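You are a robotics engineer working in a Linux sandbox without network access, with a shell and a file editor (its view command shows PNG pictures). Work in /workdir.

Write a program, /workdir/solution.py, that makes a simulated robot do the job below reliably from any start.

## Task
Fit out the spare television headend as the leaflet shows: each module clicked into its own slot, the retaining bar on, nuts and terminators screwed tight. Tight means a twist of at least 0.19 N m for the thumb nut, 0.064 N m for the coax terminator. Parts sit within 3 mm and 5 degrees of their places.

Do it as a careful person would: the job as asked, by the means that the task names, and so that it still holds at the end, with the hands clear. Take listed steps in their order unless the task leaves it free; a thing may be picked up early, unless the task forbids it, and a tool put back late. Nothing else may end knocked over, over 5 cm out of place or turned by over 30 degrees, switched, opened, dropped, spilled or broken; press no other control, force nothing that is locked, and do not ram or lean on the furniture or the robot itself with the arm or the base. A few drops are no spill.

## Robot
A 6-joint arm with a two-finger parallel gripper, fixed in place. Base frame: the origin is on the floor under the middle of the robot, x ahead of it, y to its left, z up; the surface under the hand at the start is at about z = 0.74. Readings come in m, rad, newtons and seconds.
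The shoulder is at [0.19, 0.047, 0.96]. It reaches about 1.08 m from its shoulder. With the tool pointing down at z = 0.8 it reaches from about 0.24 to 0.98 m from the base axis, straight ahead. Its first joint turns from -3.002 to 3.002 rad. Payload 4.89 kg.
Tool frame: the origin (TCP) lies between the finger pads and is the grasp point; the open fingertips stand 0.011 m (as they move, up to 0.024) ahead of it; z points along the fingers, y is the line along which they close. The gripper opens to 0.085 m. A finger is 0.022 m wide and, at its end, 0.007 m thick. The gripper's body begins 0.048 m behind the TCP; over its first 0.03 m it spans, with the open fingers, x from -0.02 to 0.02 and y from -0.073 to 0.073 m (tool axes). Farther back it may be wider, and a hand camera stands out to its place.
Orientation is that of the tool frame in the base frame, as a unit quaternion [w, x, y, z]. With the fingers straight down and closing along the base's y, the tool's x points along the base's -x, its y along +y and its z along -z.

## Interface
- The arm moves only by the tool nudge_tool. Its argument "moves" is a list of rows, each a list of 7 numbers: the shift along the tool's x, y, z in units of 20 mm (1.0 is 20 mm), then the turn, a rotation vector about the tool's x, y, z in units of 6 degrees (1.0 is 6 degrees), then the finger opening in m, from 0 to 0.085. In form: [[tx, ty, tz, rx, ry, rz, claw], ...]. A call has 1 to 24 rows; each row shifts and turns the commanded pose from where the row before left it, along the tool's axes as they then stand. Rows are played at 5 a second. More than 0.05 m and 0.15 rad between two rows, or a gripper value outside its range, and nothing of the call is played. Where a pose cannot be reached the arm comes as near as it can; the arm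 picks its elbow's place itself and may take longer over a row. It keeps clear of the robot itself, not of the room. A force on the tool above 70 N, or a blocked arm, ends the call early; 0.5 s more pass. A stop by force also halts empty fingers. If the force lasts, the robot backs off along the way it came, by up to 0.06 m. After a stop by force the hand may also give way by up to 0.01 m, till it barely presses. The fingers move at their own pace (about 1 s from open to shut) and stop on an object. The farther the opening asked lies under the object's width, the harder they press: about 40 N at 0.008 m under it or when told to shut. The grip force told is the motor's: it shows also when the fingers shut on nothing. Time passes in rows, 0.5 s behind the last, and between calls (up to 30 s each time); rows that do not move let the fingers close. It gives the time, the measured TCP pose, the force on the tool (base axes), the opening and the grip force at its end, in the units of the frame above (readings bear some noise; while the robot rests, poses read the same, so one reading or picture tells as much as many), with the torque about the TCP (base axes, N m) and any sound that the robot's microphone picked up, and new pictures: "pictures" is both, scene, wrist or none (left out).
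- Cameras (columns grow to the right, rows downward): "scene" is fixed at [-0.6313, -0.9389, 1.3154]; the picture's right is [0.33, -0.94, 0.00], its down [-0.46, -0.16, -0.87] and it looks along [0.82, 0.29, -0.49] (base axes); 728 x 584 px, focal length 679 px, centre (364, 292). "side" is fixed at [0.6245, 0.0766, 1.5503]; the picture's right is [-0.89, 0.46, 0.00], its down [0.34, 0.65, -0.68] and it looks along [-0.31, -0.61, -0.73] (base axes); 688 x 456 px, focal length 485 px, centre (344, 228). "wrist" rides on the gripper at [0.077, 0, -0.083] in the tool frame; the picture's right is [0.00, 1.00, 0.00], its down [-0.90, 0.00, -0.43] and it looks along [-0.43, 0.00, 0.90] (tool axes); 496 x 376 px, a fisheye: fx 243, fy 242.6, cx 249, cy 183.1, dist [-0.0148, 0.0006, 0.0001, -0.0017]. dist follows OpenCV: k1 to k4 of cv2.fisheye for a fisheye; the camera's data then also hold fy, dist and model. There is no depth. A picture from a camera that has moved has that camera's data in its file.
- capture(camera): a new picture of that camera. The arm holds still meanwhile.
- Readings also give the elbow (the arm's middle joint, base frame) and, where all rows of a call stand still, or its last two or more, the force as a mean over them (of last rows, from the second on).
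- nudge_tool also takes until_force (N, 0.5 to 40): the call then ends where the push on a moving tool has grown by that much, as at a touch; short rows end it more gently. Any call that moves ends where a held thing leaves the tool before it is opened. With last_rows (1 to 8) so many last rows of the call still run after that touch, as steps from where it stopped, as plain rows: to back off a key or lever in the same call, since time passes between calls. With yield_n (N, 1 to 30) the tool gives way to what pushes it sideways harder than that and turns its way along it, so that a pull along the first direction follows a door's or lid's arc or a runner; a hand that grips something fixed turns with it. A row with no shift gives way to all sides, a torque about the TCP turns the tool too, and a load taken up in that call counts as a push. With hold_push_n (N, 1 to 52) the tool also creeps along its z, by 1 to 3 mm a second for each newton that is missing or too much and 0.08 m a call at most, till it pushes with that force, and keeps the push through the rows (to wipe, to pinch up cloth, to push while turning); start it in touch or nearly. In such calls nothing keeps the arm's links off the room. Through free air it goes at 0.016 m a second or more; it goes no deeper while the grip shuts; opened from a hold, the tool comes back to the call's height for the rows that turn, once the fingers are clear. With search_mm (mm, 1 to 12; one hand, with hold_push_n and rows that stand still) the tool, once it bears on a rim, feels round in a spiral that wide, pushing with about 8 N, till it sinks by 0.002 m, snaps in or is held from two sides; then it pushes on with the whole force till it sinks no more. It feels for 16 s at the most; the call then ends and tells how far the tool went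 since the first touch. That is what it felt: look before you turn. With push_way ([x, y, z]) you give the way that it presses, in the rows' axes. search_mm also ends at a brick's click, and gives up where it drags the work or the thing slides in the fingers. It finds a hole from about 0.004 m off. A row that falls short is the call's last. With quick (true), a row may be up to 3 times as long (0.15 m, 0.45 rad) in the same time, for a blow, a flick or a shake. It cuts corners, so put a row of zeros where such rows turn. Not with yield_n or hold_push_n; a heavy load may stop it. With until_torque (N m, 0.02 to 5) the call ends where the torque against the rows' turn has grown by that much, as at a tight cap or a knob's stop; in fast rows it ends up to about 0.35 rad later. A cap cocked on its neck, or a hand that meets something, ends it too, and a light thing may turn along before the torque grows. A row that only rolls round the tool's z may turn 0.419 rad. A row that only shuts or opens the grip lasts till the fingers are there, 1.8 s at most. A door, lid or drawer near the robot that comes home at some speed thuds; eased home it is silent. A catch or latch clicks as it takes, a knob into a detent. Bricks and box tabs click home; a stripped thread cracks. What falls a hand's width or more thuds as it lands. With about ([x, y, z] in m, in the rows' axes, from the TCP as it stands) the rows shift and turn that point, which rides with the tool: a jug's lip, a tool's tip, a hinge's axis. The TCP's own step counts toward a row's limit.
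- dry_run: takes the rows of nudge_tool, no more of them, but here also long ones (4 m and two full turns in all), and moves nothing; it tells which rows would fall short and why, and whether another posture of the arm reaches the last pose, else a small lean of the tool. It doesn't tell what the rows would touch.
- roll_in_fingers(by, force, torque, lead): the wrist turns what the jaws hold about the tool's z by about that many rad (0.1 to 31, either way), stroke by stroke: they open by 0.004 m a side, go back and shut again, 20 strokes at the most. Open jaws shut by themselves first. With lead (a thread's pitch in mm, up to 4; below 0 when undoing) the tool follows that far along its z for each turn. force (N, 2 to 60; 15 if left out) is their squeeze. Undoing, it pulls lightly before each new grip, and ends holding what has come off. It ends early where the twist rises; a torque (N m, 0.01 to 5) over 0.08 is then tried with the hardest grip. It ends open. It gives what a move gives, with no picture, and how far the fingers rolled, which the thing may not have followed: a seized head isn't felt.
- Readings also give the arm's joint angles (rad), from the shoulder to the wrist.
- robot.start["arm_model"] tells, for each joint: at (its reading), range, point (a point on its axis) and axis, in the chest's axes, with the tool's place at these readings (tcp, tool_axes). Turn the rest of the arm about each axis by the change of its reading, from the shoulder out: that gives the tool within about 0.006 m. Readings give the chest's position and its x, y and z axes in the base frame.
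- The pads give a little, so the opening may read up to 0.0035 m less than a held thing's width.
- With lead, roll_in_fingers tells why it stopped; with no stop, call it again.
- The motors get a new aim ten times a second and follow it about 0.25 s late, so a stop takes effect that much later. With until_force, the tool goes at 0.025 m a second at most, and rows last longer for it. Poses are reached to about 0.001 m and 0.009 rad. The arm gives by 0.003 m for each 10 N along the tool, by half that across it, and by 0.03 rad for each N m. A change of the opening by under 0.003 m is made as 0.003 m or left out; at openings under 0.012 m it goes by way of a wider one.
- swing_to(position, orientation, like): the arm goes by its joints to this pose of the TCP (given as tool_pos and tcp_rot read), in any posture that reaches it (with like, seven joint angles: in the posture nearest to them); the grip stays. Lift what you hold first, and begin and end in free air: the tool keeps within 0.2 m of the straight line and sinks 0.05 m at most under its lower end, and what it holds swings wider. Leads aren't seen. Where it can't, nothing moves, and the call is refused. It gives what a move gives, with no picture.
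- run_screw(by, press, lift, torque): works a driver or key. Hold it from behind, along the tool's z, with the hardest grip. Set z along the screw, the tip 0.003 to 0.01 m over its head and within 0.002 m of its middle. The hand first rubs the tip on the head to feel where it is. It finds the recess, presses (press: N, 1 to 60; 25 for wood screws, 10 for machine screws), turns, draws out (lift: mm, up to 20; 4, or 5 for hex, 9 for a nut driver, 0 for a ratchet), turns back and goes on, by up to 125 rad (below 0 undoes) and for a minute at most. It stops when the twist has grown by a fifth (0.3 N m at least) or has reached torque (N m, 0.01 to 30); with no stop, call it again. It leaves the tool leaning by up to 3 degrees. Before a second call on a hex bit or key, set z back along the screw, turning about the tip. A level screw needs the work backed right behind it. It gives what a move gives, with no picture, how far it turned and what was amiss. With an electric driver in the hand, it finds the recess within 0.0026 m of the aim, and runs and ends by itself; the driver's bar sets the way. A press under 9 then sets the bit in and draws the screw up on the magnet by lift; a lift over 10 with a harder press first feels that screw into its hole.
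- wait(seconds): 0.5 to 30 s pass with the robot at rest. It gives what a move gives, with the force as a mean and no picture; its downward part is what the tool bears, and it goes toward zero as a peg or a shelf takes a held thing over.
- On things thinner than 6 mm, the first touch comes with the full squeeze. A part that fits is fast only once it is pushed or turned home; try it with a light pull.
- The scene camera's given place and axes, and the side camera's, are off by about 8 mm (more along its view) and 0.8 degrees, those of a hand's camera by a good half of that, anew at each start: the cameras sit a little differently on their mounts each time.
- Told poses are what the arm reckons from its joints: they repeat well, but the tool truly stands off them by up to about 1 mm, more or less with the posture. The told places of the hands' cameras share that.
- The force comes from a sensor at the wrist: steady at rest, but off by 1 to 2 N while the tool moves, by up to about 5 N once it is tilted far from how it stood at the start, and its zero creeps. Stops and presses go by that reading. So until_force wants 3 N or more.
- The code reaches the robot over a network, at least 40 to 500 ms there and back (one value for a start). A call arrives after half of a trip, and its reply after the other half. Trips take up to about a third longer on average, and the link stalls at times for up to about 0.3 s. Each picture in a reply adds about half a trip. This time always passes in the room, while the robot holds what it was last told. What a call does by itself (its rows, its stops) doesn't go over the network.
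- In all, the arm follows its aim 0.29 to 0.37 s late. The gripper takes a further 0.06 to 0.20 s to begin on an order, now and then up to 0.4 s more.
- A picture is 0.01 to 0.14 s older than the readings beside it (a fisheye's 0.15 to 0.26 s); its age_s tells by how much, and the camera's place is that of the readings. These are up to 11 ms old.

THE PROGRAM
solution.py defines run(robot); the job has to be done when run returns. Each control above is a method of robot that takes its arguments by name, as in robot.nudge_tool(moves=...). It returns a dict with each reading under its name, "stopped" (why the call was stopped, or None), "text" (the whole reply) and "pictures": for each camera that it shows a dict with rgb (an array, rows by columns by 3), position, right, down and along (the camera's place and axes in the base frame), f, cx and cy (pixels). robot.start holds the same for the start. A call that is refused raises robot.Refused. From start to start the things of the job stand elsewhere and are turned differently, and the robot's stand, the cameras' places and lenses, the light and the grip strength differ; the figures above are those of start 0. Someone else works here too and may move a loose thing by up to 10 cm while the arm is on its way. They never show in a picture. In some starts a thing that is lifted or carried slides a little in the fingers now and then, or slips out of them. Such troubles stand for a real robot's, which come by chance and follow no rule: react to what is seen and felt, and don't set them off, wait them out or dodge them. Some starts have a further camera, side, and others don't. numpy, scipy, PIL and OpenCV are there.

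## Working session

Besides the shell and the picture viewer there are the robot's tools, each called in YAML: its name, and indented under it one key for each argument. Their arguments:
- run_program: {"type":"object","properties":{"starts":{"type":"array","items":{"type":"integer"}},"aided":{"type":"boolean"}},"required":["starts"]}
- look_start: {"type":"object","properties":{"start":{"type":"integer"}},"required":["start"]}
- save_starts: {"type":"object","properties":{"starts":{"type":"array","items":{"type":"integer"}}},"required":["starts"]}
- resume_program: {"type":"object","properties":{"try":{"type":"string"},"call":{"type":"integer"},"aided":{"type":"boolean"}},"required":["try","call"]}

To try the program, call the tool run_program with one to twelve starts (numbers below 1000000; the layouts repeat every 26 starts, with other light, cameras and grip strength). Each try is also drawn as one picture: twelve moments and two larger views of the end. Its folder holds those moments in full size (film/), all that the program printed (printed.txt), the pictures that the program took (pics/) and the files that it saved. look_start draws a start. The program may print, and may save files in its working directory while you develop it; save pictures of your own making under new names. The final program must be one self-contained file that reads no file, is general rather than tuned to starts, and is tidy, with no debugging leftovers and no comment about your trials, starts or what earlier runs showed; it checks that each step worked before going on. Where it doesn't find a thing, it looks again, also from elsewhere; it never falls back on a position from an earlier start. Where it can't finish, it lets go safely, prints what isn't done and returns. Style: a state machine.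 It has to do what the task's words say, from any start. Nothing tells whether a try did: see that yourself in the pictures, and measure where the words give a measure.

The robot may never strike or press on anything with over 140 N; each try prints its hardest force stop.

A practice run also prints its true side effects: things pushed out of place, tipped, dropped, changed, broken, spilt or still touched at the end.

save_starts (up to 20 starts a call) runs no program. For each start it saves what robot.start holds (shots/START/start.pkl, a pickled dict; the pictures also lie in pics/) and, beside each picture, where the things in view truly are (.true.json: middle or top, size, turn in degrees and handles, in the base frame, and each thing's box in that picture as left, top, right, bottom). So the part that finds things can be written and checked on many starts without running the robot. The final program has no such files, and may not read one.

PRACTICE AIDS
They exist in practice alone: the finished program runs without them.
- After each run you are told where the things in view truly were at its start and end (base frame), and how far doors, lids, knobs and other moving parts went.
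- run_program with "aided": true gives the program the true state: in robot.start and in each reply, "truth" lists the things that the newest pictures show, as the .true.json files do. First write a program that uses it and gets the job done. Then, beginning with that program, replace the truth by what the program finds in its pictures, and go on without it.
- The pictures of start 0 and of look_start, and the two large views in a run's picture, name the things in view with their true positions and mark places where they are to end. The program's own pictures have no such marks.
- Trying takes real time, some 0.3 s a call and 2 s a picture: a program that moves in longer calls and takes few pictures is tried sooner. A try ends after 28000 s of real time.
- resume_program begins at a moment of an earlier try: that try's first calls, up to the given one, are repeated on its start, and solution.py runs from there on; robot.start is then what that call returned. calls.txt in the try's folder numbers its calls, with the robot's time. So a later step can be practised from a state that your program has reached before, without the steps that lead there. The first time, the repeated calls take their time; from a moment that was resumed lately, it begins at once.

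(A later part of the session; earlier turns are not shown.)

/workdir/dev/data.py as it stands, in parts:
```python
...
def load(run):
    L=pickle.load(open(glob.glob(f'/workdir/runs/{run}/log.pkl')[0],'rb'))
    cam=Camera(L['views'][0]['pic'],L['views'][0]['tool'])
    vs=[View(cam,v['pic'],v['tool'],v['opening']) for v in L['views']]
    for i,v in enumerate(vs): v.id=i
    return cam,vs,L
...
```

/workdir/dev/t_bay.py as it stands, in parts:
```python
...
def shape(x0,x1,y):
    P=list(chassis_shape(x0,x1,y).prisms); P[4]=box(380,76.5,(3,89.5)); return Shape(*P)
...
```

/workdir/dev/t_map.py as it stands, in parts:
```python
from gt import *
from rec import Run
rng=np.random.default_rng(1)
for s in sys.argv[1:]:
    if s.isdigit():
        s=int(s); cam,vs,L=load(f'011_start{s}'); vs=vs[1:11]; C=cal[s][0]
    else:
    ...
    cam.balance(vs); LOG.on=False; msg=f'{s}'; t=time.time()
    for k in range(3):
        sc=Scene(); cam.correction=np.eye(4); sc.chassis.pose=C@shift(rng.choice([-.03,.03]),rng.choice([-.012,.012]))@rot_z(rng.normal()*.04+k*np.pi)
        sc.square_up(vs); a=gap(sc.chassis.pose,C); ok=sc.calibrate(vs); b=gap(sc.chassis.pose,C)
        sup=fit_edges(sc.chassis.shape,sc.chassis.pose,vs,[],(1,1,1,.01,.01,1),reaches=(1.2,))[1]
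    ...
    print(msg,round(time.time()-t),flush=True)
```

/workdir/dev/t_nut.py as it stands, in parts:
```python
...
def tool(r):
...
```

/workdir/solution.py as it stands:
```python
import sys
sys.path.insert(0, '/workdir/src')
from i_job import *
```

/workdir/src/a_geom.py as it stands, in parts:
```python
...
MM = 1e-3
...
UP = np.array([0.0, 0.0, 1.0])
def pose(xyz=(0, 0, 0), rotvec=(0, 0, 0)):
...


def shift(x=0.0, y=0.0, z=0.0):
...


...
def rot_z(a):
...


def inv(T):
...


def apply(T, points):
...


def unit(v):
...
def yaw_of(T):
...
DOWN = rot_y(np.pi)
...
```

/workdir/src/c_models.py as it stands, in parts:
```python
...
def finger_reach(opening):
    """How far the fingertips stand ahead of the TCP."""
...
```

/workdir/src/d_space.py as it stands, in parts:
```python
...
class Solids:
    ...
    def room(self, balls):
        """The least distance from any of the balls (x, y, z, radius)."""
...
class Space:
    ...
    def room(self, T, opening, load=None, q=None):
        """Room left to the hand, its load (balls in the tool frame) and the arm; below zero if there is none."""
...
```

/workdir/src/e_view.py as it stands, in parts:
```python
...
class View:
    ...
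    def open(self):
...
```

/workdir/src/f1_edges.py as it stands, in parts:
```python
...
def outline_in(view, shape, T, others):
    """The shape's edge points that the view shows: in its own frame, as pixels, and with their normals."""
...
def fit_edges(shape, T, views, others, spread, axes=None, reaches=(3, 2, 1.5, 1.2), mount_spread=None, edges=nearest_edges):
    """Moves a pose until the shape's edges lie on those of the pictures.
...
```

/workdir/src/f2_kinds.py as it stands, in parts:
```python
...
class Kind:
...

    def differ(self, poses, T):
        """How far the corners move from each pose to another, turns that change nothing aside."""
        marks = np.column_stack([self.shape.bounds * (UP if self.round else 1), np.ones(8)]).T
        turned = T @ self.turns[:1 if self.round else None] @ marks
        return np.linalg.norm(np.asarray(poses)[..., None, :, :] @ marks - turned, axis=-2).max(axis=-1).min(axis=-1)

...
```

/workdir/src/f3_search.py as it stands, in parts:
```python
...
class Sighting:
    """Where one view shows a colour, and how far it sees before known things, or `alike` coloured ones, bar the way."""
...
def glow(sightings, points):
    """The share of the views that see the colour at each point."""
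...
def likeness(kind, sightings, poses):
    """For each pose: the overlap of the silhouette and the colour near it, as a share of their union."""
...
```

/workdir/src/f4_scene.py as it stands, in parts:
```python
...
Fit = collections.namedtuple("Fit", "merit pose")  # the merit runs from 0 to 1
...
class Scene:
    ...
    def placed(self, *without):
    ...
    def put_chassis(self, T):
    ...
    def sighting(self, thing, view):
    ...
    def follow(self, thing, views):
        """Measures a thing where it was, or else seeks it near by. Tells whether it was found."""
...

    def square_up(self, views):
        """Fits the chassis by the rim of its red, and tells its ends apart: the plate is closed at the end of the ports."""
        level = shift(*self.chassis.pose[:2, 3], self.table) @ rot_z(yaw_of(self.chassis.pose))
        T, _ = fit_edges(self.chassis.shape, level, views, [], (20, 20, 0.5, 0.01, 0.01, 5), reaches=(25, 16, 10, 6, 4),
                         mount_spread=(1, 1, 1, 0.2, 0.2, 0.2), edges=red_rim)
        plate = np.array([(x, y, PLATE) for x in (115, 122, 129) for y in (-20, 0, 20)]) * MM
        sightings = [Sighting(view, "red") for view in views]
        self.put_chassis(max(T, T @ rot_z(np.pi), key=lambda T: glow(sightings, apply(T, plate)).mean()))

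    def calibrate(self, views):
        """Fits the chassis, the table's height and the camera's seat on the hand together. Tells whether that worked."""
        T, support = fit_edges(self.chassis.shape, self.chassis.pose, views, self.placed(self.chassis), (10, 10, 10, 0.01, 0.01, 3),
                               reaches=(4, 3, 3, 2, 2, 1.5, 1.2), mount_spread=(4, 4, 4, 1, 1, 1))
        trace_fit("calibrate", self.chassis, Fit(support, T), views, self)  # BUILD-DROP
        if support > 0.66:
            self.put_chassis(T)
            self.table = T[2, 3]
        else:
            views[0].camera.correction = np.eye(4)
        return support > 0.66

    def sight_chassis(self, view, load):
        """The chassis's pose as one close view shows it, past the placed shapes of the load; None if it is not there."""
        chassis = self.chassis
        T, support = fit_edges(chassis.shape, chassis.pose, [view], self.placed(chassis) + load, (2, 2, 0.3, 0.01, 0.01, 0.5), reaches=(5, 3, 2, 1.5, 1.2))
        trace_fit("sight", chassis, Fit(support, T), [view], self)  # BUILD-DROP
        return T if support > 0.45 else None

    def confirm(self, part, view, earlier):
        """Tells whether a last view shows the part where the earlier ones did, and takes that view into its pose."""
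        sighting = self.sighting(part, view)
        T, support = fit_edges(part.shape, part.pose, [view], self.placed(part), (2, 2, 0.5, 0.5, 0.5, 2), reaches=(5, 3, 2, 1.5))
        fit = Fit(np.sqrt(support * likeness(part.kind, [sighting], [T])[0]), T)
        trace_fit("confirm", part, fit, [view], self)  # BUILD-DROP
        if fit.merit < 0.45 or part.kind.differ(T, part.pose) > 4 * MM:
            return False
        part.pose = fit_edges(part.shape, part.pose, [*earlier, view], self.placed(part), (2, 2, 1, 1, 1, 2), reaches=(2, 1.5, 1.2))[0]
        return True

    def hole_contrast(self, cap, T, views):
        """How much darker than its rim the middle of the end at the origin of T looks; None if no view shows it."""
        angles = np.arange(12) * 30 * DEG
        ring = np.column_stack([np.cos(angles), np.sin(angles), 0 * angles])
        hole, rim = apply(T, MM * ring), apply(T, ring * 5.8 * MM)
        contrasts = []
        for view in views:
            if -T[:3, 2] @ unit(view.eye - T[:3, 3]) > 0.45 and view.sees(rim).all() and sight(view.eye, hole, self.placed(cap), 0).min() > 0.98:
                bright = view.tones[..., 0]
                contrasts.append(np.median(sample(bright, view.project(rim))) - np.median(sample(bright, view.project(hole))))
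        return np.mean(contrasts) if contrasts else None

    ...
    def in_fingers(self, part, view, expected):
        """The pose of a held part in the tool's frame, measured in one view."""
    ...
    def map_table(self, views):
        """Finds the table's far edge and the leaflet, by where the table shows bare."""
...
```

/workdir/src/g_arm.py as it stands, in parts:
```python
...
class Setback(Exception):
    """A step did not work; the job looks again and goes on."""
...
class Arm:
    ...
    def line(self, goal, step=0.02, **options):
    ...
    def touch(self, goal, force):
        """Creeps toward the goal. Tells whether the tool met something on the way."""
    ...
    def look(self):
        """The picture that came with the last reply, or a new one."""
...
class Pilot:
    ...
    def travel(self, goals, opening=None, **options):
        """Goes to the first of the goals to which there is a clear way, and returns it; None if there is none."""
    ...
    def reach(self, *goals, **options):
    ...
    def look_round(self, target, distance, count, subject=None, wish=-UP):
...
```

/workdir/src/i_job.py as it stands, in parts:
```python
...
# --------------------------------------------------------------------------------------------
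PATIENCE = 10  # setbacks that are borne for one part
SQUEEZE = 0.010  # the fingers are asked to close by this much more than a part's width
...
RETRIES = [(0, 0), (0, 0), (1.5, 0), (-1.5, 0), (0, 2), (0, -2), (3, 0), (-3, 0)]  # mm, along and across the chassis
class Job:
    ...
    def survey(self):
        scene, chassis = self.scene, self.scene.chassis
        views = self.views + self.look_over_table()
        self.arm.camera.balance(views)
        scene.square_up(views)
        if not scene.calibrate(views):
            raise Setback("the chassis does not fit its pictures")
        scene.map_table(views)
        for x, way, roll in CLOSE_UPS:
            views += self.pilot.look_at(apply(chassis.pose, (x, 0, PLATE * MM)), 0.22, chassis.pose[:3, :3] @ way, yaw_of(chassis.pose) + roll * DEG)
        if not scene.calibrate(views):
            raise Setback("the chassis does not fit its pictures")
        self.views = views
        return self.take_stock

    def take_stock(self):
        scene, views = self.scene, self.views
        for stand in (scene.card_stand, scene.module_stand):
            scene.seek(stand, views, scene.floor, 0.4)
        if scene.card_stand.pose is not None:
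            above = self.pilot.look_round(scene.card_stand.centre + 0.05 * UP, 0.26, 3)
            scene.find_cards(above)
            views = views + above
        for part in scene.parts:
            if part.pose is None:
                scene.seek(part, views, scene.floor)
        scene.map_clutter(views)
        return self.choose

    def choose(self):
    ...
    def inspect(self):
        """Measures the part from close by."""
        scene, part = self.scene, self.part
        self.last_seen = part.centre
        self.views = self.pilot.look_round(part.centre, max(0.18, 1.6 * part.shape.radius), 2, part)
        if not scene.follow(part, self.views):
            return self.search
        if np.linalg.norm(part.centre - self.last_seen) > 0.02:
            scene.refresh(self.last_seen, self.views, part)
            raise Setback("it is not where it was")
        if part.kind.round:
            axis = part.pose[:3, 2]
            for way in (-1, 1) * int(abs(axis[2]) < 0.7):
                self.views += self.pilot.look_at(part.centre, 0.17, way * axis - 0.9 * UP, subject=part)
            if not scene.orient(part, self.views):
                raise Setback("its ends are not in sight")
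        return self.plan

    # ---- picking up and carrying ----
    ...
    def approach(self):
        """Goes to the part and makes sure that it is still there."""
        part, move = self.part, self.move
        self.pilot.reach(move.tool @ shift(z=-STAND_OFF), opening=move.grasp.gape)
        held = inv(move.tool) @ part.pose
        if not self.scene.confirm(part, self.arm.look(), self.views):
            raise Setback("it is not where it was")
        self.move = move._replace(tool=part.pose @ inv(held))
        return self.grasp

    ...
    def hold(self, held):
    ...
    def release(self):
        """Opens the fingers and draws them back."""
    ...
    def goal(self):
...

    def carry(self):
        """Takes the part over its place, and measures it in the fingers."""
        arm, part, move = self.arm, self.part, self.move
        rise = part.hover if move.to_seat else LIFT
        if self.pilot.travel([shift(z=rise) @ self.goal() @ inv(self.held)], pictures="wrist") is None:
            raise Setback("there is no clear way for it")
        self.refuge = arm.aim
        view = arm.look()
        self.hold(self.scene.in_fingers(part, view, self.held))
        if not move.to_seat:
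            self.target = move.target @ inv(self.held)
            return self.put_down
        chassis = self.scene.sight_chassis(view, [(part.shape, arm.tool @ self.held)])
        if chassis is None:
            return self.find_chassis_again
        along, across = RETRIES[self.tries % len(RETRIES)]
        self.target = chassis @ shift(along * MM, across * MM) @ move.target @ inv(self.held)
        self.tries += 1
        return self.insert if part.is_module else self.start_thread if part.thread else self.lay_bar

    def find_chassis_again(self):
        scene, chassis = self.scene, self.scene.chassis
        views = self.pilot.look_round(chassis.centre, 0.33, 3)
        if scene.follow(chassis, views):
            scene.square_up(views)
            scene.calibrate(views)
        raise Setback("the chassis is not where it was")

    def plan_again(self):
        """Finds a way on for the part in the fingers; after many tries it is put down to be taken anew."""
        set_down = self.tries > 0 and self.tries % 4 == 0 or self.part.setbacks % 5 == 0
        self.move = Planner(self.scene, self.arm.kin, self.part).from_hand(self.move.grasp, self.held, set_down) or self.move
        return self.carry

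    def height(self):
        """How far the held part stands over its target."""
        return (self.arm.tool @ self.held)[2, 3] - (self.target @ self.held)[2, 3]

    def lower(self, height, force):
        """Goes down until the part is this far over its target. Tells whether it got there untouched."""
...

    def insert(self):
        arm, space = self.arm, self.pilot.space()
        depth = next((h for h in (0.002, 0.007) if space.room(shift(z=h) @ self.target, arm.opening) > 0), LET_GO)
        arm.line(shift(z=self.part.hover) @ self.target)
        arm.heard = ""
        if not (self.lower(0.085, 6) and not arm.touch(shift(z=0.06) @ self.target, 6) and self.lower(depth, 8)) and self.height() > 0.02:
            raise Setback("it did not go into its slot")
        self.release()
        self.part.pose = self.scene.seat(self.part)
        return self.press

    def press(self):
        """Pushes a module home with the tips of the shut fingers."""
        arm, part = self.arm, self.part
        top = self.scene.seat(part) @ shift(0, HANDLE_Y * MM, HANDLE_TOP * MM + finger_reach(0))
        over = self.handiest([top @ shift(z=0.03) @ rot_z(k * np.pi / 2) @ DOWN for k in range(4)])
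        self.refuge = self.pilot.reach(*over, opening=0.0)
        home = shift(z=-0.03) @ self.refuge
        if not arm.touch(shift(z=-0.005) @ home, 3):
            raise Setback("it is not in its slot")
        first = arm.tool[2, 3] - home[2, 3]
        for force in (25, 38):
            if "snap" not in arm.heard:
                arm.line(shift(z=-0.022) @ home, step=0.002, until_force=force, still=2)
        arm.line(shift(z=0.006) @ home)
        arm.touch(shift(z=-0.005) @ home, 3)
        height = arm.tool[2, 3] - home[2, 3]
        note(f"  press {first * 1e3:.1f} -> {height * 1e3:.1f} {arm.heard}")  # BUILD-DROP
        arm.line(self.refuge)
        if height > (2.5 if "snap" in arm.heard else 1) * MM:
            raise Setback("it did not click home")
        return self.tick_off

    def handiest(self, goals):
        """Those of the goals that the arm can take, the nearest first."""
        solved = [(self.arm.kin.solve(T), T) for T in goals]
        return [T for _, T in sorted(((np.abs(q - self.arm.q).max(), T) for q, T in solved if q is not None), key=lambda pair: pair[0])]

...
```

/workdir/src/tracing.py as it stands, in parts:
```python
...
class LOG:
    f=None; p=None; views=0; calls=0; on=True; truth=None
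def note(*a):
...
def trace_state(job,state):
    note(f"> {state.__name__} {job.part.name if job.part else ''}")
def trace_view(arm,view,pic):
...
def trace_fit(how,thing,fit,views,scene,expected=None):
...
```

View /workdir/dev/a.png

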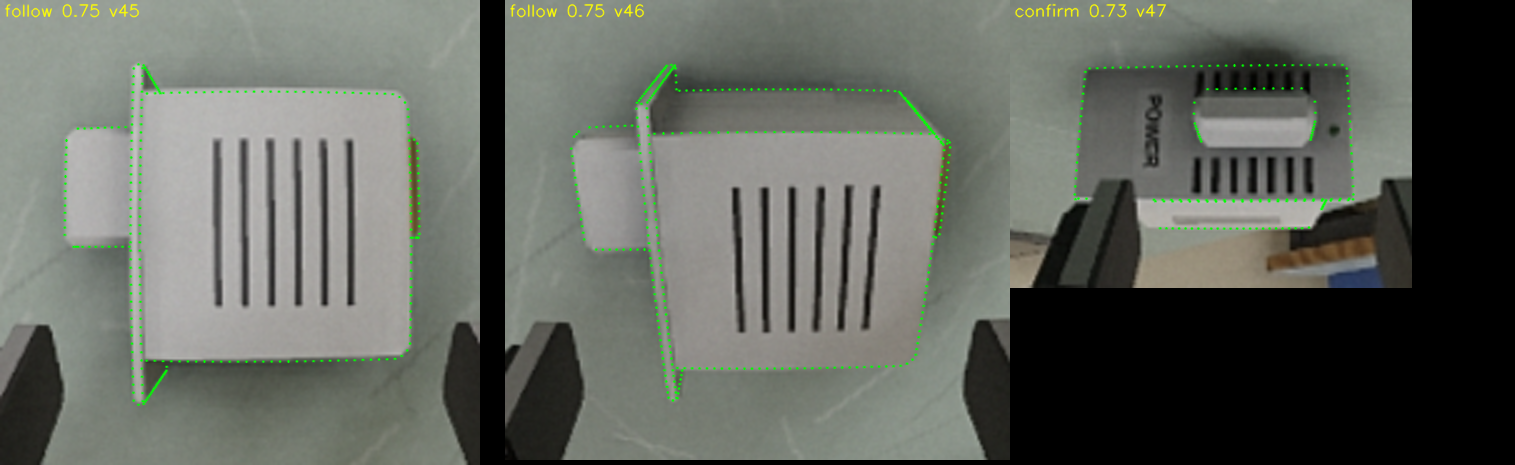

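```bash
cd /workdir; python3 - <<'E'
p='src/f2_kinds.py'; s=open(p).read()
s=s.replace('''    def differ(self, poses, T):''','''    def settled(self, T, table):
        """The pose of rest that a measured pose stands for; None if it leans or lies on something else."""
        if self.round and abs(T[2, 2]) < 0.7:
            T = T @ rot_z(np.arctan2(T[2, 1], T[2, 0]))
        for rest in self.found_as:
            level = shift(*apply(T, self.shape.centre)[:2], table) @ rot_z(yaw_of(T @ inv(rest))) @ rest
            if self.differ(level, T) < 4.5 * MM:
                return level
        return None

    def differ(self, poses, T):''')
open(p,'w').write(s)

p='src/f4_scene.py'; s=open(p).read()
a=s.index('    def square_up'); b=s.index('    def hole_contrast')
s=s[:a]+'''    def square_up(self, views):
        """Fits the chassis by the rim of its red, and tells its ends apart: the plate is closed at the end of the ports."""
        level = shift(*self.chassis.pose[:2, 3], self.table) @ rot_z(yaw_of(self.chassis.pose))
        T, _ = fit_edges(self.chassis.shape, level, views, [], (20, 20, 0.01, 0.01, 0.01, 5), reaches=(25, 16, 10, 6, 4), edges=red_rim)
        plate = np.array([(x, y, PLATE) for x in (115, 122, 129) for y in (-20, 0, 20)]) * MM
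        sightings = [Sighting(view, "red") for view in views]
        self.put_chassis(max(T, T @ rot_z(np.pi), key=lambda T: glow(sightings, apply(T, plate)).mean()))

    def calibrate(self, views, height_spread):
        """Fits the chassis, the table's height and the camera's seat on the hand together. Tells whether that worked."""
        chassis = self.chassis
        level = shift(z=self.table - chassis.pose[2, 3]) @ chassis.pose
        T, support = fit_edges(chassis.shape, level, views, [], (10, 10, height_spread, 0.01, 0.01, 3),
                               reaches=(5, 4, 3, 3, 2, 2, 1.5, 1.2), mount_spread=(4, 4, 4, 1, 1, 1))
        trace_fit("calibrate", chassis, Fit(support, T), views, self)  # BUILD-DROP
        if support > 0.66:
            self.put_chassis(T)
            self.table = T[2, 3]
        else:
            views[0].camera.correction = np.eye(4)
        return support > 0.66

    def sight_chassis(self, view, load):
        """The chassis's pose as one close view shows it, past the placed shapes of the load; None if it is not there."""
        chassis, others = self.chassis, self.placed(self.chassis) + load
        if len(outline_in(view, chassis.shape, chassis.pose, others)[0]) < 60:
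            return chassis.pose
        T, support = fit_edges(chassis.shape, chassis.pose, [view], others, (1, 1, 0.1, 0.01, 0.01, 0.3), reaches=(4, 3, 2, 1.5, 1.2))
        trace_fit("sight", chassis, Fit(support, T), [view], self)  # BUILD-DROP
        return T if support > 0.55 and chassis.kind.differ(T, chassis.pose) < 3 * MM else None

    def polish(self, part, views):
        """Fits a part's pose once more; one that rests may only slide and turn on its support."""
        level = part.kind.settled(part.pose, self.table)
        T, spread = (part.pose, (2, 2, 1, 1, 1, 2)) if level is None else (level, (2, 2, 0.02, 0.02, 0.02, 2))
        part.pose = fit_edges(part.shape, T, views, self.placed(part), spread, reaches=(2.5, 2, 1.5, 1.2))[0]
        trace_fit("polish" if level is None else "level", part, Fit(1, part.pose), views, self)  # BUILD-DROP

    def confirm(self, part, view):
        """Tells whether one view shows the part where it is thought to be."""
        T, support = fit_edges(part.shape, part.pose, [view], self.placed(part), (2, 2, 0.5, 0.5, 0.5, 2), reaches=(5, 3, 2, 1.5))
        fit = Fit(np.sqrt(support * likeness(part.kind, [self.sighting(part, view)], [T])[0]), T)
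        trace_fit("confirm", part, fit, [view], self)  # BUILD-DROP
        return fit.merit > 0.45 and part.kind.differ(T, part.pose) < 6 * MM

'''+s[b:]
open(p,'w').write(s)

p='src/i_job.py'; s=open(p).read()
s=s.replace('''        if not scene.calibrate(views):
            raise Setback("the chassis does not fit its pictures")
        scene.map_table(views)''','''        if not scene.calibrate(views, 10):
            raise Setback("the chassis does not fit its pictures")
        scene.map_table(views)''')
s=s.replace('''        if not scene.calibrate(views):
            raise Setback("the chassis does not fit its pictures")
        self.views = views
        return self.take_stock
''','''        self.views = views
        return self.feel_height

    def feel_height(self):
        """Touches the chassis's plate, since the pictures leave its height in doubt."""
        arm, scene = self.arm, self.scene
        over = scene.chassis.pose @ shift(0.135, 0.012, PLATE * MM + finger_reach(0) + 0.07)
        self.refuge = self.pilot.reach(*self.handiest([over @ rot_z(turn) @ DOWN for turn in (np.pi / 2, -np.pi / 2)]), opening=0.0)
        if not (arm.line(shift(z=-0.06) @ self.refuge, step=0.005, until_force=5) and arm.touch(shift(z=-0.082) @ self.refuge, 3)):
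            raise Setback("its plate is not at the height that the pictures show")
        scene.table = arm.tool[2, 3] - finger_reach(0) - PLATE * MM
        arm.line(self.refuge)
        self.refuge = None
        if not scene.calibrate(self.views, 0.01):
            raise Setback("the chassis does not fit its pictures")
        return self.take_stock
''')
s=s.replace('''                raise Setback("its ends are not in sight")
        return self.plan''','''                raise Setback("its ends are not in sight")
        scene.polish(part, self.views)
        return self.plan''')
s=s.replace('''        held = inv(move.tool) @ part.pose
        if not self.scene.confirm(part, self.arm.look(), self.views):
            raise Setback("it is not where it was")
''','''        held, view = inv(move.tool) @ part.pose, self.arm.look()
        if not self.scene.confirm(part, view):
            raise Setback("it is not where it was")
        self.scene.polish(part, [*self.views, view])
''')
a=s.index('    def carry(self)'); b=s.index('    def plan_again')
s=s[:a]+'''    def carry(self):
        """Takes the part over its place, and measures it in the fingers."""
        arm, part, move = self.arm, self.part, self.move
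        over = shift(z=part.hover if move.to_seat else LIFT) @ self.goal() @ inv(self.held)
        if move.to_seat and over[2, 2] > -0.95:  # a leaning hand's load hides what is under it
            back = -unit(over[:3, 0] * (1, 1, 0))
            if self.pilot.travel((shift(*(far * back + 0.02 * UP)) @ over for far in (0.13, 0.09)), pictures="wrist") is not None:
                if self.sight_chassis(arm.look()) is None:
                    return self.find_chassis_again
        self.refuge = self.pilot.reach(over, pictures="wrist")
        view = arm.look()
        self.hold(self.scene.in_fingers(part, view, self.held))
        if not move.to_seat:
            self.target = move.target @ inv(self.held)
            return self.put_down
        chassis = self.sight_chassis(view)
        if chassis is None:
            return self.find_chassis_again
        along, across = RETRIES[self.tries % len(RETRIES)]
        self.target = chassis @ shift(along * MM, across * MM) @ move.target @ inv(self.held)
        self.tries += 1
        return self.insert if part.is_module else self.start_thread if part.thread else self.lay_bar

    def sight_chassis(self, view):
        return self.scene.sight_chassis(view, [(self.part.shape, view.tool @ self.held)])

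    def find_chassis_again(self):
        scene, chassis = self.scene, self.scene.chassis
        self.refuge = None
        views = self.pilot.look_round(chassis.centre, 0.33, 3)
        if scene.follow(chassis, views):
            scene.square_up(views)
            scene.polish(chassis, views)
            scene.put_chassis(chassis.pose)
        raise Setback("the chassis is not where it was")

'''+s[b:]
a=s.index('    def insert(self)'); b=s.index('    def handiest')
s=s[:a]+'''    def insert(self):
        """Eases the module into the mouth of its slot, and pushes it down its guides as far as the fingers have room."""
        arm, space = self.arm, self.pilot.space()
        depth = next((h for h in (0.002, 0.007) if space.room(shift(z=h) @ self.target, arm.opening) > 0), LET_GO)
        arm.line(shift(z=self.part.hover) @ self.target)
        arm.heard = ""
        if self.lower(0.082, 6) and not arm.touch(shift(z=0.062) @ self.target, 7):
            self.lower(depth, 20)
        if self.height() > 0.025:
            raise Setback("it did not go into its slot")
        rise = self.height()
        self.release()
        self.part.pose = shift(z=rise) @ self.scene.seat(self.part)
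        return self.press

    def press(self):
        """Pushes a module home with the tips of the shut fingers."""
        arm, part, seat = self.arm, self.part, self.scene.seat(self.part)
        home = seat @ shift(0, HANDLE_Y * MM, HANDLE_TOP * MM + finger_reach(0))
        rise = part.pose[2, 3] - seat[2, 3] + 0.015
        self.refuge = self.pilot.reach(*self.handiest([home @ shift(z=rise) @ rot_z(k * np.pi / 2) @ DOWN for k in range(4)]), opening=0.0)
        for force in (25, 38):
            if arm.line(shift(z=-rise - 0.022) @ self.refuge, step=0.003, until_force=force, still=2):
                raise Setback("it is not in its slot")
            height = arm.tool[2, 3] - home[2, 3]
            note(f"  press {height * 1e3:.1f} {arm.heard}")  # BUILD-DROP
            arm.line(self.refuge)
            if "snap" in arm.heard and height < 2 * MM:
                return self.tick_off
        if height > 0.8 * MM:
            raise Setback("it did not click home")
        return self.tick_off

'''+s[b:]
open(p,'w').write(s)
p='src/tracing.py'; s=open(p).read()
s=s.replace('''note(f"> {state.__name__} {job.part.name if job.part else ''}")''','''note(f"> {state.__name__} {job.part.name if job.part else ''} t{job.arm.reply['time']:.0f} w{time.time()-LOG.t0:.0f}")''').replace("on=True; truth=None","on=True; truth=None; t0=time.time()")
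open(p,'w').write(s)
E
cat > dev/devsol.py <<'E'
import sys, os, json
sys.path.insert(0, '/workdir/src')
import i_job
from i_job import *
def run(robot):
    only = json.load(open('/workdir/dev/cfg.json')).get(os.getcwd().split('start')[-1])
    class Partial(Job):
        def choose(self):
            self.part = next((p for p in self.scene.parts if not p.done and any(w in p.name for w in only)), None)
            self.last_seen, self.tries = None, 0
            if self.part is None: return self.finish
            return self.search if self.part.pose is None else self.inspect
    (Partial if only else Job)(robot).run()
E
cp dev/devsol.py solution.py; sed -i 's/^PATIENCE = 10/PATIENCE = 5/' src/i_job.py
echo '{"5":["power","orange","blue"],"10":["bar","nut"],"9":["filler","terminator"],"1":["bar","nut"],"2":["terminator"],"4":["power","filler","fan"]}' > dev/cfg.json
cd dev; sed -i 's/ok=sc.calibrate(vs)/ok=sc.calibrate(vs,10)/' t_map.py; export OMP_NUM_THREADS=1; (python3 t_map.py 012_start5 0 2 4 > o1 2>&1 &  python3 t_map.py 012_start10 9 10 22 24 > o2 2>&1; wait); cat o1 o2
```

```text
012_start5 | 2.7 0.001 -> 1.4 0.000 0.87 | 2.6 0.001 -> 1.4 0.000 0.87 | 2.7 0.001 -> 1.4 0.000 0.87 5
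0 | 6.0 0.003 -> 1.1 0.000 0.87 | 6.0 0.004 -> 1.1 0.000 0.87 | 6.0 0.003 -> 1.1 0.000 0.87 5
2 | 11.0 0.001 -> 11.0 0.001 0.26 | 10.5 0.002 -> 10.5 0.002 0.26 | 11.0 0.001 -> 11.0 0.001 0.26 6
4 | 2.9 0.003 -> 2.8 0.001 0.88 | 3.0 0.003 -> 2.8 0.001 0.88 | 3.0 0.003 -> 2.6 0.001 0.87 5
012_start10 | 7.3 0.000 -> 7.3 0.000 0.34 | 7.3 0.008 -> 7.3 0.008 0.34 | 7.3 0.000 -> 7.3 0.000 0.33 5
9 | 2.1 0.005 -> 2.5 0.001 0.88 | 2.2 0.009 -> 2.5 0.001 0.88 | 2.2 0.006 -> 2.5 0.001 0.88 5
10 | 1.9 0.006 -> 1.9 0.006 0.34 | 0.7 0.005 -> 0.7 0.005 0.36 | 1.9 0.006 -> 1.9 0.006 0.34 5
22 | 6.9 0.000 -> 8.5 0.000 0.86 | 6.0 0.000 -> 8.5 0.000 0.86 | 6.7 0.000 -> 8.5 0.000 0.86 5
24 | 4.8 0.007 -> 0.7 0.000 0.87 | 4.3 0.005 -> 0.7 0.000 0.87 | 4.8 0.007 -> 0.7 0.000 0.87 5
```

```bash
cd /workdir; python3 - <<'E'
p='src/f4_scene.py'; s=open(p).read()
s=s.replace("def square_up(self, views):","def square_up(self, views, mount_spread=None):")
s=s.replace("(20, 20, 0.01, 0.01, 0.01, 5), reaches=(25, 16, 10, 6, 4), edges=red_rim)","(20, 20, 0.01, 0.01, 0.01, 5), reaches=(25, 16, 10, 6, 4),\n                         mount_spread=mount_spread, edges=red_rim)")
open(p,'w').write(s)
p='src/i_job.py'; s=open(p).read()
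s=s.replace('''        scene.square_up(views)
        if not scene.calibrate(views, 10)''','''        scene.square_up(views, mount_spread=(1, 1, 1, 0.2, 0.2, 0.2))
        if not scene.calibrate(views, 1)''')
open(p,'w').write(s)
E
cd dev; sed -i 's/sc.square_up(vs)/sc.square_up(vs,(1,1,1,.2,.2,.2))/; s/calibrate(vs,10)/calibrate(vs,1)/' t_map.py; export OMP_NUM_THREADS=1; (python3 t_map.py 012_start5 0 2 4 > o1 2>&1 &  python3 t_map.py 012_start10 9 10 22 24 > o2 2>&1; wait); cat o1 o2
```

```text
012_start5 | 0.5 0.000 -> 1.3 0.000 0.87 | 0.4 0.001 -> 1.3 0.000 0.87 | 0.5 0.000 -> 1.3 0.000 0.87 7
0 | 2.1 0.000 -> 0.4 0.000 0.87 | 2.2 0.001 -> 0.3 0.000 0.87 | 2.1 0.000 -> 0.4 0.000 0.87 6
2 | 1.3 0.002 -> 2.0 0.000 0.91 | 1.3 0.002 -> 2.0 0.000 0.91 | 1.3 0.002 -> 2.0 0.000 0.91 6
4 | 1.2 0.001 -> 1.2 0.001 0.87 | 1.2 0.001 -> 1.2 0.001 0.87 | 1.2 0.001 -> 1.1 0.001 0.87 6
012_start10 | 1.1 0.001 -> 1.4 0.001 0.91 | 1.0 0.001 -> 1.4 0.001 0.91 | 1.1 0.001 -> 1.4 0.001 0.91 7
9 | 1.6 0.004 -> 2.2 0.001 0.88 | 1.6 0.003 -> 2.2 0.001 0.88 | 1.6 0.004 -> 2.2 0.001 0.88 5
10 | 1.3 0.002 -> 1.5 0.001 0.89 | 1.3 0.002 -> 1.5 0.001 0.89 | 1.3 0.002 -> 1.5 0.001 0.89 5
22 | 0.7 0.001 -> 1.0 0.000 0.90 | 0.7 0.001 -> 1.0 0.000 0.90 | 0.7 0.001 -> 1.0 0.000 0.90 5
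24 | 2.2 0.001 -> 1.5 0.000 0.87 | 2.3 0.001 -> 1.5 0.000 0.87 | 2.2 0.001 -> 1.5 0.000 0.87 6
```

run_program:
  starts: [5,10,9,1,2,4]
  aided: true

```text
start 5: the program ran to its end; ended at 318 s after 98 calls; force stops 0; side effects: none; picture: runs/014_start5/film.png
truly, at the start (base frame, m): retaining bar middle [0.528, -0.127, 0.747], turned 107.0 degrees; power module middle [0.662, -0.525, 0.763], turned -26.0 degrees; fan module middle [0.775, -0.705, 0.758], turned -154.0 degrees; channel card middle [0.779, 0.172, 0.799], turned -66.0 degrees; channel card middle [0.697, 0.086, 0.799], turned -66.0 degrees; channel card middle [0.76, 0.214, 0.799], turned -66.0 degrees; channel card middle [0.641, 0.212, 0.799], turned -66.0 degrees; channel card middle [0.797, 0.13, 0.799], turned -66.0 degrees; channel card middle [0.66, 0.17, 0.799], turned -66.0 degrees; blank filler middle [0.834, -0.104, 0.752], turned 36.0 degrees; thumb nut middle [0.554, -0.512, 0.748], turned 39.0 degrees; thumb nut middle [0.598, -0.64, 0.748], turned 100.0 degrees; coax terminator middle [0.652, -0.716, 0.747], turned 91.0 degrees; coax terminator middle [0.606, -0.362, 0.747], turned 142.0 degrees; headend chassis middle [0.72, -0.2, 0.799], turned -90.0 degrees; card stand middle [0.721, 0.172, 0.758], turned -66.0 degrees
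truly, at the end (base frame, m): retaining bar middle [0.528, -0.127, 0.747], turned 107.0 degrees; power module middle [0.718, -0.064, 0.806], turned -90.0 degrees; fan module middle [0.775, -0.705, 0.758], turned -154.0 degrees; channel card middle [0.718, -0.101, 0.805], turned -90.0 degrees; channel card middle [0.718, -0.127, 0.806], turned -90.0 degrees; channel card middle [0.76, 0.214, 0.799], turned -66.0 degrees; channel card middle [0.641, 0.212, 0.799], turned -66.0 degrees; channel card middle [0.797, 0.13, 0.799], turned -66.0 degrees; channel card middle [0.66, 0.17, 0.799], turned -66.0 degrees; blank filler middle [0.834, -0.104, 0.752], turned 36.0 degrees; thumb nut middle [0.554, -0.512, 0.748], turned 39.0 degrees; thumb nut middle [0.598, -0.64, 0.748], turned 100.0 degrees; coax terminator middle [0.652, -0.716, 0.747], turned 91.0 degrees; coax terminator middle [0.606, -0.362, 0.747], turned 142.0 degrees; headend chassis middle [0.72, -0.2, 0.799], turned -90.0 degrees; card stand middle [0.721, 0.172, 0.758], turned -66.0 degrees
Not done: white card, green card, purple card, yellow card, blank filler, fan module, retaining bar, left thumb nut, right thumb nut, front terminator, rear terminator

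start 10: the program ran to its end; ended at 336 s after 90 calls; force stops 0; side effects: none; picture: runs/014_start10/film.png
truly, at the start (base frame, m): retaining bar middle [0.506, -0.088, 0.747], turned -79.0 degrees; power module middle [0.729, -0.566, 0.763], turned -62.0 degrees; fan module middle [0.783, -0.235, 0.758], turned 29.0 degrees; channel card middle [0.714, 0.232, 0.799], turned -102.0 degrees; channel card middle [0.597, 0.21, 0.799], turned -102.0 degrees; channel card middle [0.724, 0.277, 0.799], turned -102.0 degrees; channel card middle [0.626, 0.345, 0.799], turned -102.0 degrees; channel card middle [0.705, 0.187, 0.799], turned -102.0 degrees; channel card middle [0.617, 0.3, 0.799], turned -102.0 degrees; blank filler middle [0.768, 0.057, 0.752], turned 62.0 degrees; thumb nut middle [0.425, -0.196, 0.748], turned 127.0 degrees; thumb nut middle [0.724, -0.057, 0.748], turned 57.0 degrees; coax terminator middle [0.781, -0.343, 0.747], turned -108.0 degrees; coax terminator middle [0.373, -0.306, 0.747], turned 113.0 degrees; headend chassis middle [0.62, -0.1, 0.799], turned -90.0 degrees; card stand middle [0.667, 0.266, 0.758], turned -102.0 degrees
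truly, at the end (base frame, m): retaining bar middle [0.576, -0.074, 0.843], turned -90.0 degrees; power module middle [0.729, -0.566, 0.763], turned -62.0 degrees; fan module middle [0.783, -0.235, 0.758], turned 29.0 degrees; channel card middle [0.714, 0.232, 0.799], turned -102.0 degrees; channel card middle [0.597, 0.21, 0.799], turned -102.0 degrees; channel card middle [0.724, 0.277, 0.799], turned -102.0 degrees; channel card middle [0.626, 0.345, 0.799], turned -102.0 degrees; channel card middle [0.705, 0.187, 0.799], turned -102.0 degrees; channel card middle [0.617, 0.3, 0.799], turned -102.0 degrees; blank filler middle [0.768, 0.057, 0.752], turned 62.0 degrees; thumb nut middle [0.4, 0.308, 0.748], turned -175.0 degrees; thumb nut middle [0.724, -0.057, 0.748], turned 57.0 degrees; coax terminator middle [0.781, -0.343, 0.747], turned -108.0 degrees; coax terminator middle [0.373, -0.306, 0.747], turned 113.0 degrees; card stand middle [0.667, 0.266, 0.758], turned -102.0 degrees
left thumb nut: the chassis is not where it was
left thumb nut: the chassis is not where it was
left thumb nut: the chassis is not where it was
left thumb nut: the chassis is not where it was
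left thumb nut: the chassis is not where it was
Not done: power module, orange card, blue card, white card, green card, purple card, yellow card, blank filler, fan module, left thumb nut, right thumb nut, front terminator, rear terminator

start 9: the program ran to its end; ended at 332 s after 87 calls; force stops 0; side effects: none; picture: runs/014_start9/film.png
truly, at the start (base frame, m): retaining bar middle [0.355, 0.388, 0.747], turned 114.0 degrees; power module middle [0.738, 0.12, 0.763], turned -30.0 degrees; fan module middle [0.483, -0.16, 0.758], turned -175.0 degrees; channel card middle [0.733, 0.562, 0.799], turned -91.0 degrees; channel card middle [0.623, 0.517, 0.799], turned -91.0 degrees; channel card middle [0.734, 0.608, 0.799], turned -91.0 degrees; channel card middle [0.624, 0.655, 0.799], turned -91.0 degrees; channel card middle [0.733, 0.516, 0.799], turned -91.0 degrees; channel card middle [0.624, 0.609, 0.799], turned -91.0 degrees; blank filler middle [0.359, 0.462, 0.761], turned 18.0 degrees; thumb nut middle [0.583, -0.188, 0.748], turned 111.0 degrees; thumb nut middle [0.455, 0.135, 0.748], turned 164.0 degrees; coax terminator middle [0.754, -0.013, 0.747], turned -63.0 degrees; coax terminator middle [0.277, -0.065, 0.747], turned -107.0 degrees; headend chassis middle [0.57, 0.25, 0.799], turned -90.0 degrees; card stand middle [0.681, 0.585, 0.758], turned -91.0 degrees
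truly, at the end (base frame, m): retaining bar middle [0.355, 0.388, 0.747], turned 114.0 degrees; power module middle [0.738, 0.12, 0.763], turned -30.0 degrees; fan module middle [0.483, -0.16, 0.758], turned -175.0 degrees; channel card middle [0.733, 0.562, 0.799], turned -91.0 degrees; channel card middle [0.623, 0.517, 0.799], turned -91.0 degrees; channel card middle [0.734, 0.608, 0.799], turned -91.0 degrees; channel card middle [0.624, 0.655, 0.799], turned -91.0 degrees; channel card middle [0.733, 0.516, 0.799], turned -91.0 degrees; channel card middle [0.624, 0.609, 0.799], turned -91.0 degrees; blank filler middle [0.568, 0.193, 0.809], turned -91.0 degrees; thumb nut middle [0.583, -0.188, 0.748], turned 111.0 degrees; thumb nut middle [0.455, 0.135, 0.748], turned 164.0 degrees; coax terminator middle [0.794, 0.061, 0.747], turned 98.0 degrees; coax terminator middle [0.277, -0.065, 0.747], turned -107.0 degrees; leaflet middle [0.924, 0.154, 0.873], turned -91.0 degrees; module stand middle [0.64, -0.048, 0.758], turned -90.0 degrees
front terminator: it is not where it was
front terminator: it is not where it was
front terminator: the hand cannot get at it
front terminator: the hand cannot get at it
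front terminator: the hand cannot get at it
Not done: power module, orange card, blue card, white card, green card, purple card, yellow card, fan module, retaining bar, left thumb nut, right thumb nut, front terminator, rear terminator

start 1: the program ran to its end; ended at 706 s after 108 calls; force stops 0; side effects: none; picture: runs/014_start1/film.png
truly, at the start (base frame, m): retaining bar middle [0.299, -0.402, 0.747], turned 19.0 degrees; power module middle [0.337, -0.849, 0.763], turned 51.0 degrees; fan module middle [0.026, -0.868, 0.758], turned -68.0 degrees; channel card middle [0.606, -0.336, 0.799], turned -130.0 degrees; channel card middle [0.493, -0.3, 0.799], turned -130.0 degrees; channel card middle [0.636, -0.301, 0.799], turned -130.0 degrees; channel card middle [0.582, -0.195, 0.799], turned -130.0 degrees; channel card middle [0.577, -0.371, 0.799], turned -130.0 degrees; channel card middle [0.552, -0.23, 0.799], turned -130.0 degrees; blank filler middle [0.438, -0.206, 0.752], turned 139.0 degrees; thumb nut middle [0.065, -0.706, 0.748], turned -140.0 degrees; thumb nut middle [0.43, -0.703, 0.748], turned 132.0 degrees; coax terminator middle [0.125, -0.763, 0.747], turned -34.0 degrees; coax terminator middle [0.176, -0.58, 0.747], turned -21.0 degrees; headend chassis middle [0.368, -0.58, 0.799], turned -135.0 degrees
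truly, at the end (base frame, m): retaining bar middle [0.355, -0.53, 0.843], turned 45.0 degrees; power module middle [0.337, -0.849, 0.763], turned 51.0 degrees; fan module middle [0.026, -0.868, 0.758], turned -68.0 degrees; channel card middle [0.606, -0.336, 0.799], turned -130.0 degrees; channel card middle [0.493, -0.3, 0.799], turned -130.0 degrees; channel card middle [0.636, -0.301, 0.799], turned -130.0 degrees; channel card middle [0.582, -0.195, 0.799], turned -130.0 degrees; channel card middle [0.577, -0.371, 0.799], turned -130.0 degrees; channel card middle [0.552, -0.23, 0.799], turned -130.0 degrees; blank filler middle [0.438, -0.206, 0.752], turned 139.0 degrees; thumb nut middle [0.249, -0.636, 0.858], turned 171.0 degrees; thumb nut middle [0.46, -0.425, 0.858], turned 49.0 degrees; coax terminator middle [0.125, -0.763, 0.747], turned -34.0 degrees; coax terminator middle [0.176, -0.58, 0.747], turned -21.0 degrees; headend chassis middle [0.368, -0.58, 0.799], turned -135.0 degrees; module stand middle [0.207, -0.84, 0.758], turned -135.0 degrees
right thumb nut: it did not come tight
Not done: power module, orange card, blue card, white card, green card, purple card, yellow card, blank filler, fan module, front terminator, rear terminator

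start 2: the program ran to its end; ended at 784 s after 156 calls; force stops 0; side effects: none; picture: runs/014_start2/film.png
truly, at the start (base frame, m): retaining bar middle [0.557, -0.7, 0.747], turned 54.0 degrees; power module middle [0.157, -0.663, 0.763], turned 43.0 degrees; fan module middle [0.01, -0.761, 0.758], turned 34.0 degrees; channel card middle [0.686, -0.478, 0.799], turned -136.0 degrees; channel card middle [0.577, -0.431, 0.799], turned -136.0 degrees; channel card middle [0.719, -0.446, 0.799], turned -136.0 degrees; channel card middle [0.676, -0.335, 0.799], turned -136.0 degrees; channel card middle [0.653, -0.51, 0.799], turned -136.0 degrees; channel card middle [0.643, -0.367, 0.799], turned -136.0 degrees; blank filler middle [0.746, -0.264, 0.752], turned -110.0 degrees; thumb nut middle [0.509, -0.861, 0.748], turned 135.0 degrees; thumb nut middle [0.245, -0.61, 0.748], turned -174.0 degrees; coax terminator middle [0.093, -0.92, 0.747], turned -163.0 degrees; coax terminator middle [0.35, -0.91, 0.747], turned -109.0 degrees; headend chassis middle [0.403, -0.615, 0.799], turned -135.0 degrees; card stand middle [0.666, -0.424, 0.758], turned -136.0 degrees
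truly, at the end (base frame, m): retaining bar middle [0.557, -0.7, 0.747], turned 54.0 degrees; power module middle [0.157, -0.663, 0.763], turned 43.0 degrees; fan module middle [0.01, -0.761, 0.758], turned 34.0 degrees; channel card middle [0.686, -0.478, 0.799], turned -136.0 degrees; channel card middle [0.577, -0.431, 0.799], turned -136.0 degrees; channel card middle [0.719, -0.446, 0.799], turned -136.0 degrees; channel card middle [0.676, -0.335, 0.799], turned -136.0 degrees; channel card middle [0.653, -0.51, 0.799], turned -136.0 degrees; channel card middle [0.643, -0.367, 0.799], turned -136.0 degrees; blank filler middle [0.746, -0.264, 0.752], turned -110.0 degrees; thumb nut middle [0.509, -0.861, 0.748], turned 135.0 degrees; thumb nut middle [0.245, -0.61, 0.748], turned -174.0 degrees; coax terminator middle [0.304, -0.751, 0.845], turned 98.0 degrees; coax terminator middle [0.275, -0.721, 0.845], turned 107.0 degrees; headend chassis middle [0.403, -0.615, 0.799], turned -135.0 degrees; module stand middle [0.242, -0.875, 0.758], turned -135.0 degrees
Not done: power module, orange card, blue card, white card, green card, purple card, yellow card, blank filler, fan module, retaining bar, left thumb nut, right thumb nut

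start 4: the program ran to its end; ended at 411 s after 130 calls; force stops 0; side effects: none; picture: runs/014_start4/film.png
truly, at the start (base frame, m): retaining bar middle [0.652, -0.579, 0.747], turned 52.0 degrees; power module middle [0.429, -0.89, 0.763], turned -107.0 degrees; fan module middle [0.186, -0.997, 0.758], turned -124.0 degrees; channel card middle [0.652, -0.413, 0.799], turned -137.0 degrees; channel card middle [0.544, -0.363, 0.799], turned -137.0 degrees; channel card middle [0.686, -0.381, 0.799], turned -137.0 degrees; channel card middle [0.645, -0.269, 0.799], turned -137.0 degrees; channel card middle [0.619, -0.444, 0.799], turned -137.0 degrees; channel card middle [0.611, -0.301, 0.799], turned -137.0 degrees; blank filler middle [0.455, -0.321, 0.752], turned 140.0 degrees; thumb nut middle [0.231, -0.49, 0.748], turned -160.0 degrees; thumb nut middle [0.187, -0.813, 0.748], turned -69.0 degrees; coax terminator middle [0.05, -0.828, 0.747], turned 105.0 degrees; coax terminator middle [0.028, -0.875, 0.747], turned -170.0 degrees; card stand middle [0.633, -0.358, 0.758], turned -137.0 degrees
truly, at the end (base frame, m): retaining bar middle [0.652, -0.579, 0.747], turned 52.0 degrees; power module middle [0.569, -0.517, 0.806], turned -135.0 degrees; fan module middle [0.41, -0.677, 0.806], turned -135.0 degrees; channel card middle [0.652, -0.413, 0.799], turned -137.0 degrees; channel card middle [0.544, -0.363, 0.799], turned -137.0 degrees; channel card middle [0.686, -0.381, 0.799], turned -137.0 degrees; channel card middle [0.645, -0.269, 0.799], turned -137.0 degrees; channel card middle [0.619, -0.444, 0.799], turned -137.0 degrees; channel card middle [0.611, -0.301, 0.799], turned -137.0 degrees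; blank filler middle [0.432, -0.654, 0.81], turned -135.0 degrees; thumb nut middle [0.231, -0.49, 0.748], turned -160.0 degrees; thumb nut middle [0.187, -0.813, 0.748], turned -69.0 degrees; coax terminator middle [0.05, -0.828, 0.747], turned 105.0 degrees; coax terminator middle [0.028, -0.875, 0.747], turned -170.0 degrees; headend chassis middle [0.474, -0.615, 0.799], turned -135.0 degrees; module stand middle [0.313, -0.875, 0.758], turned -135.0 degrees
Not done: orange card, blue card, white card, green card, purple card, yellow card, retaining bar, left thumb nut, right thumb nut, front terminator, rear terminator
```

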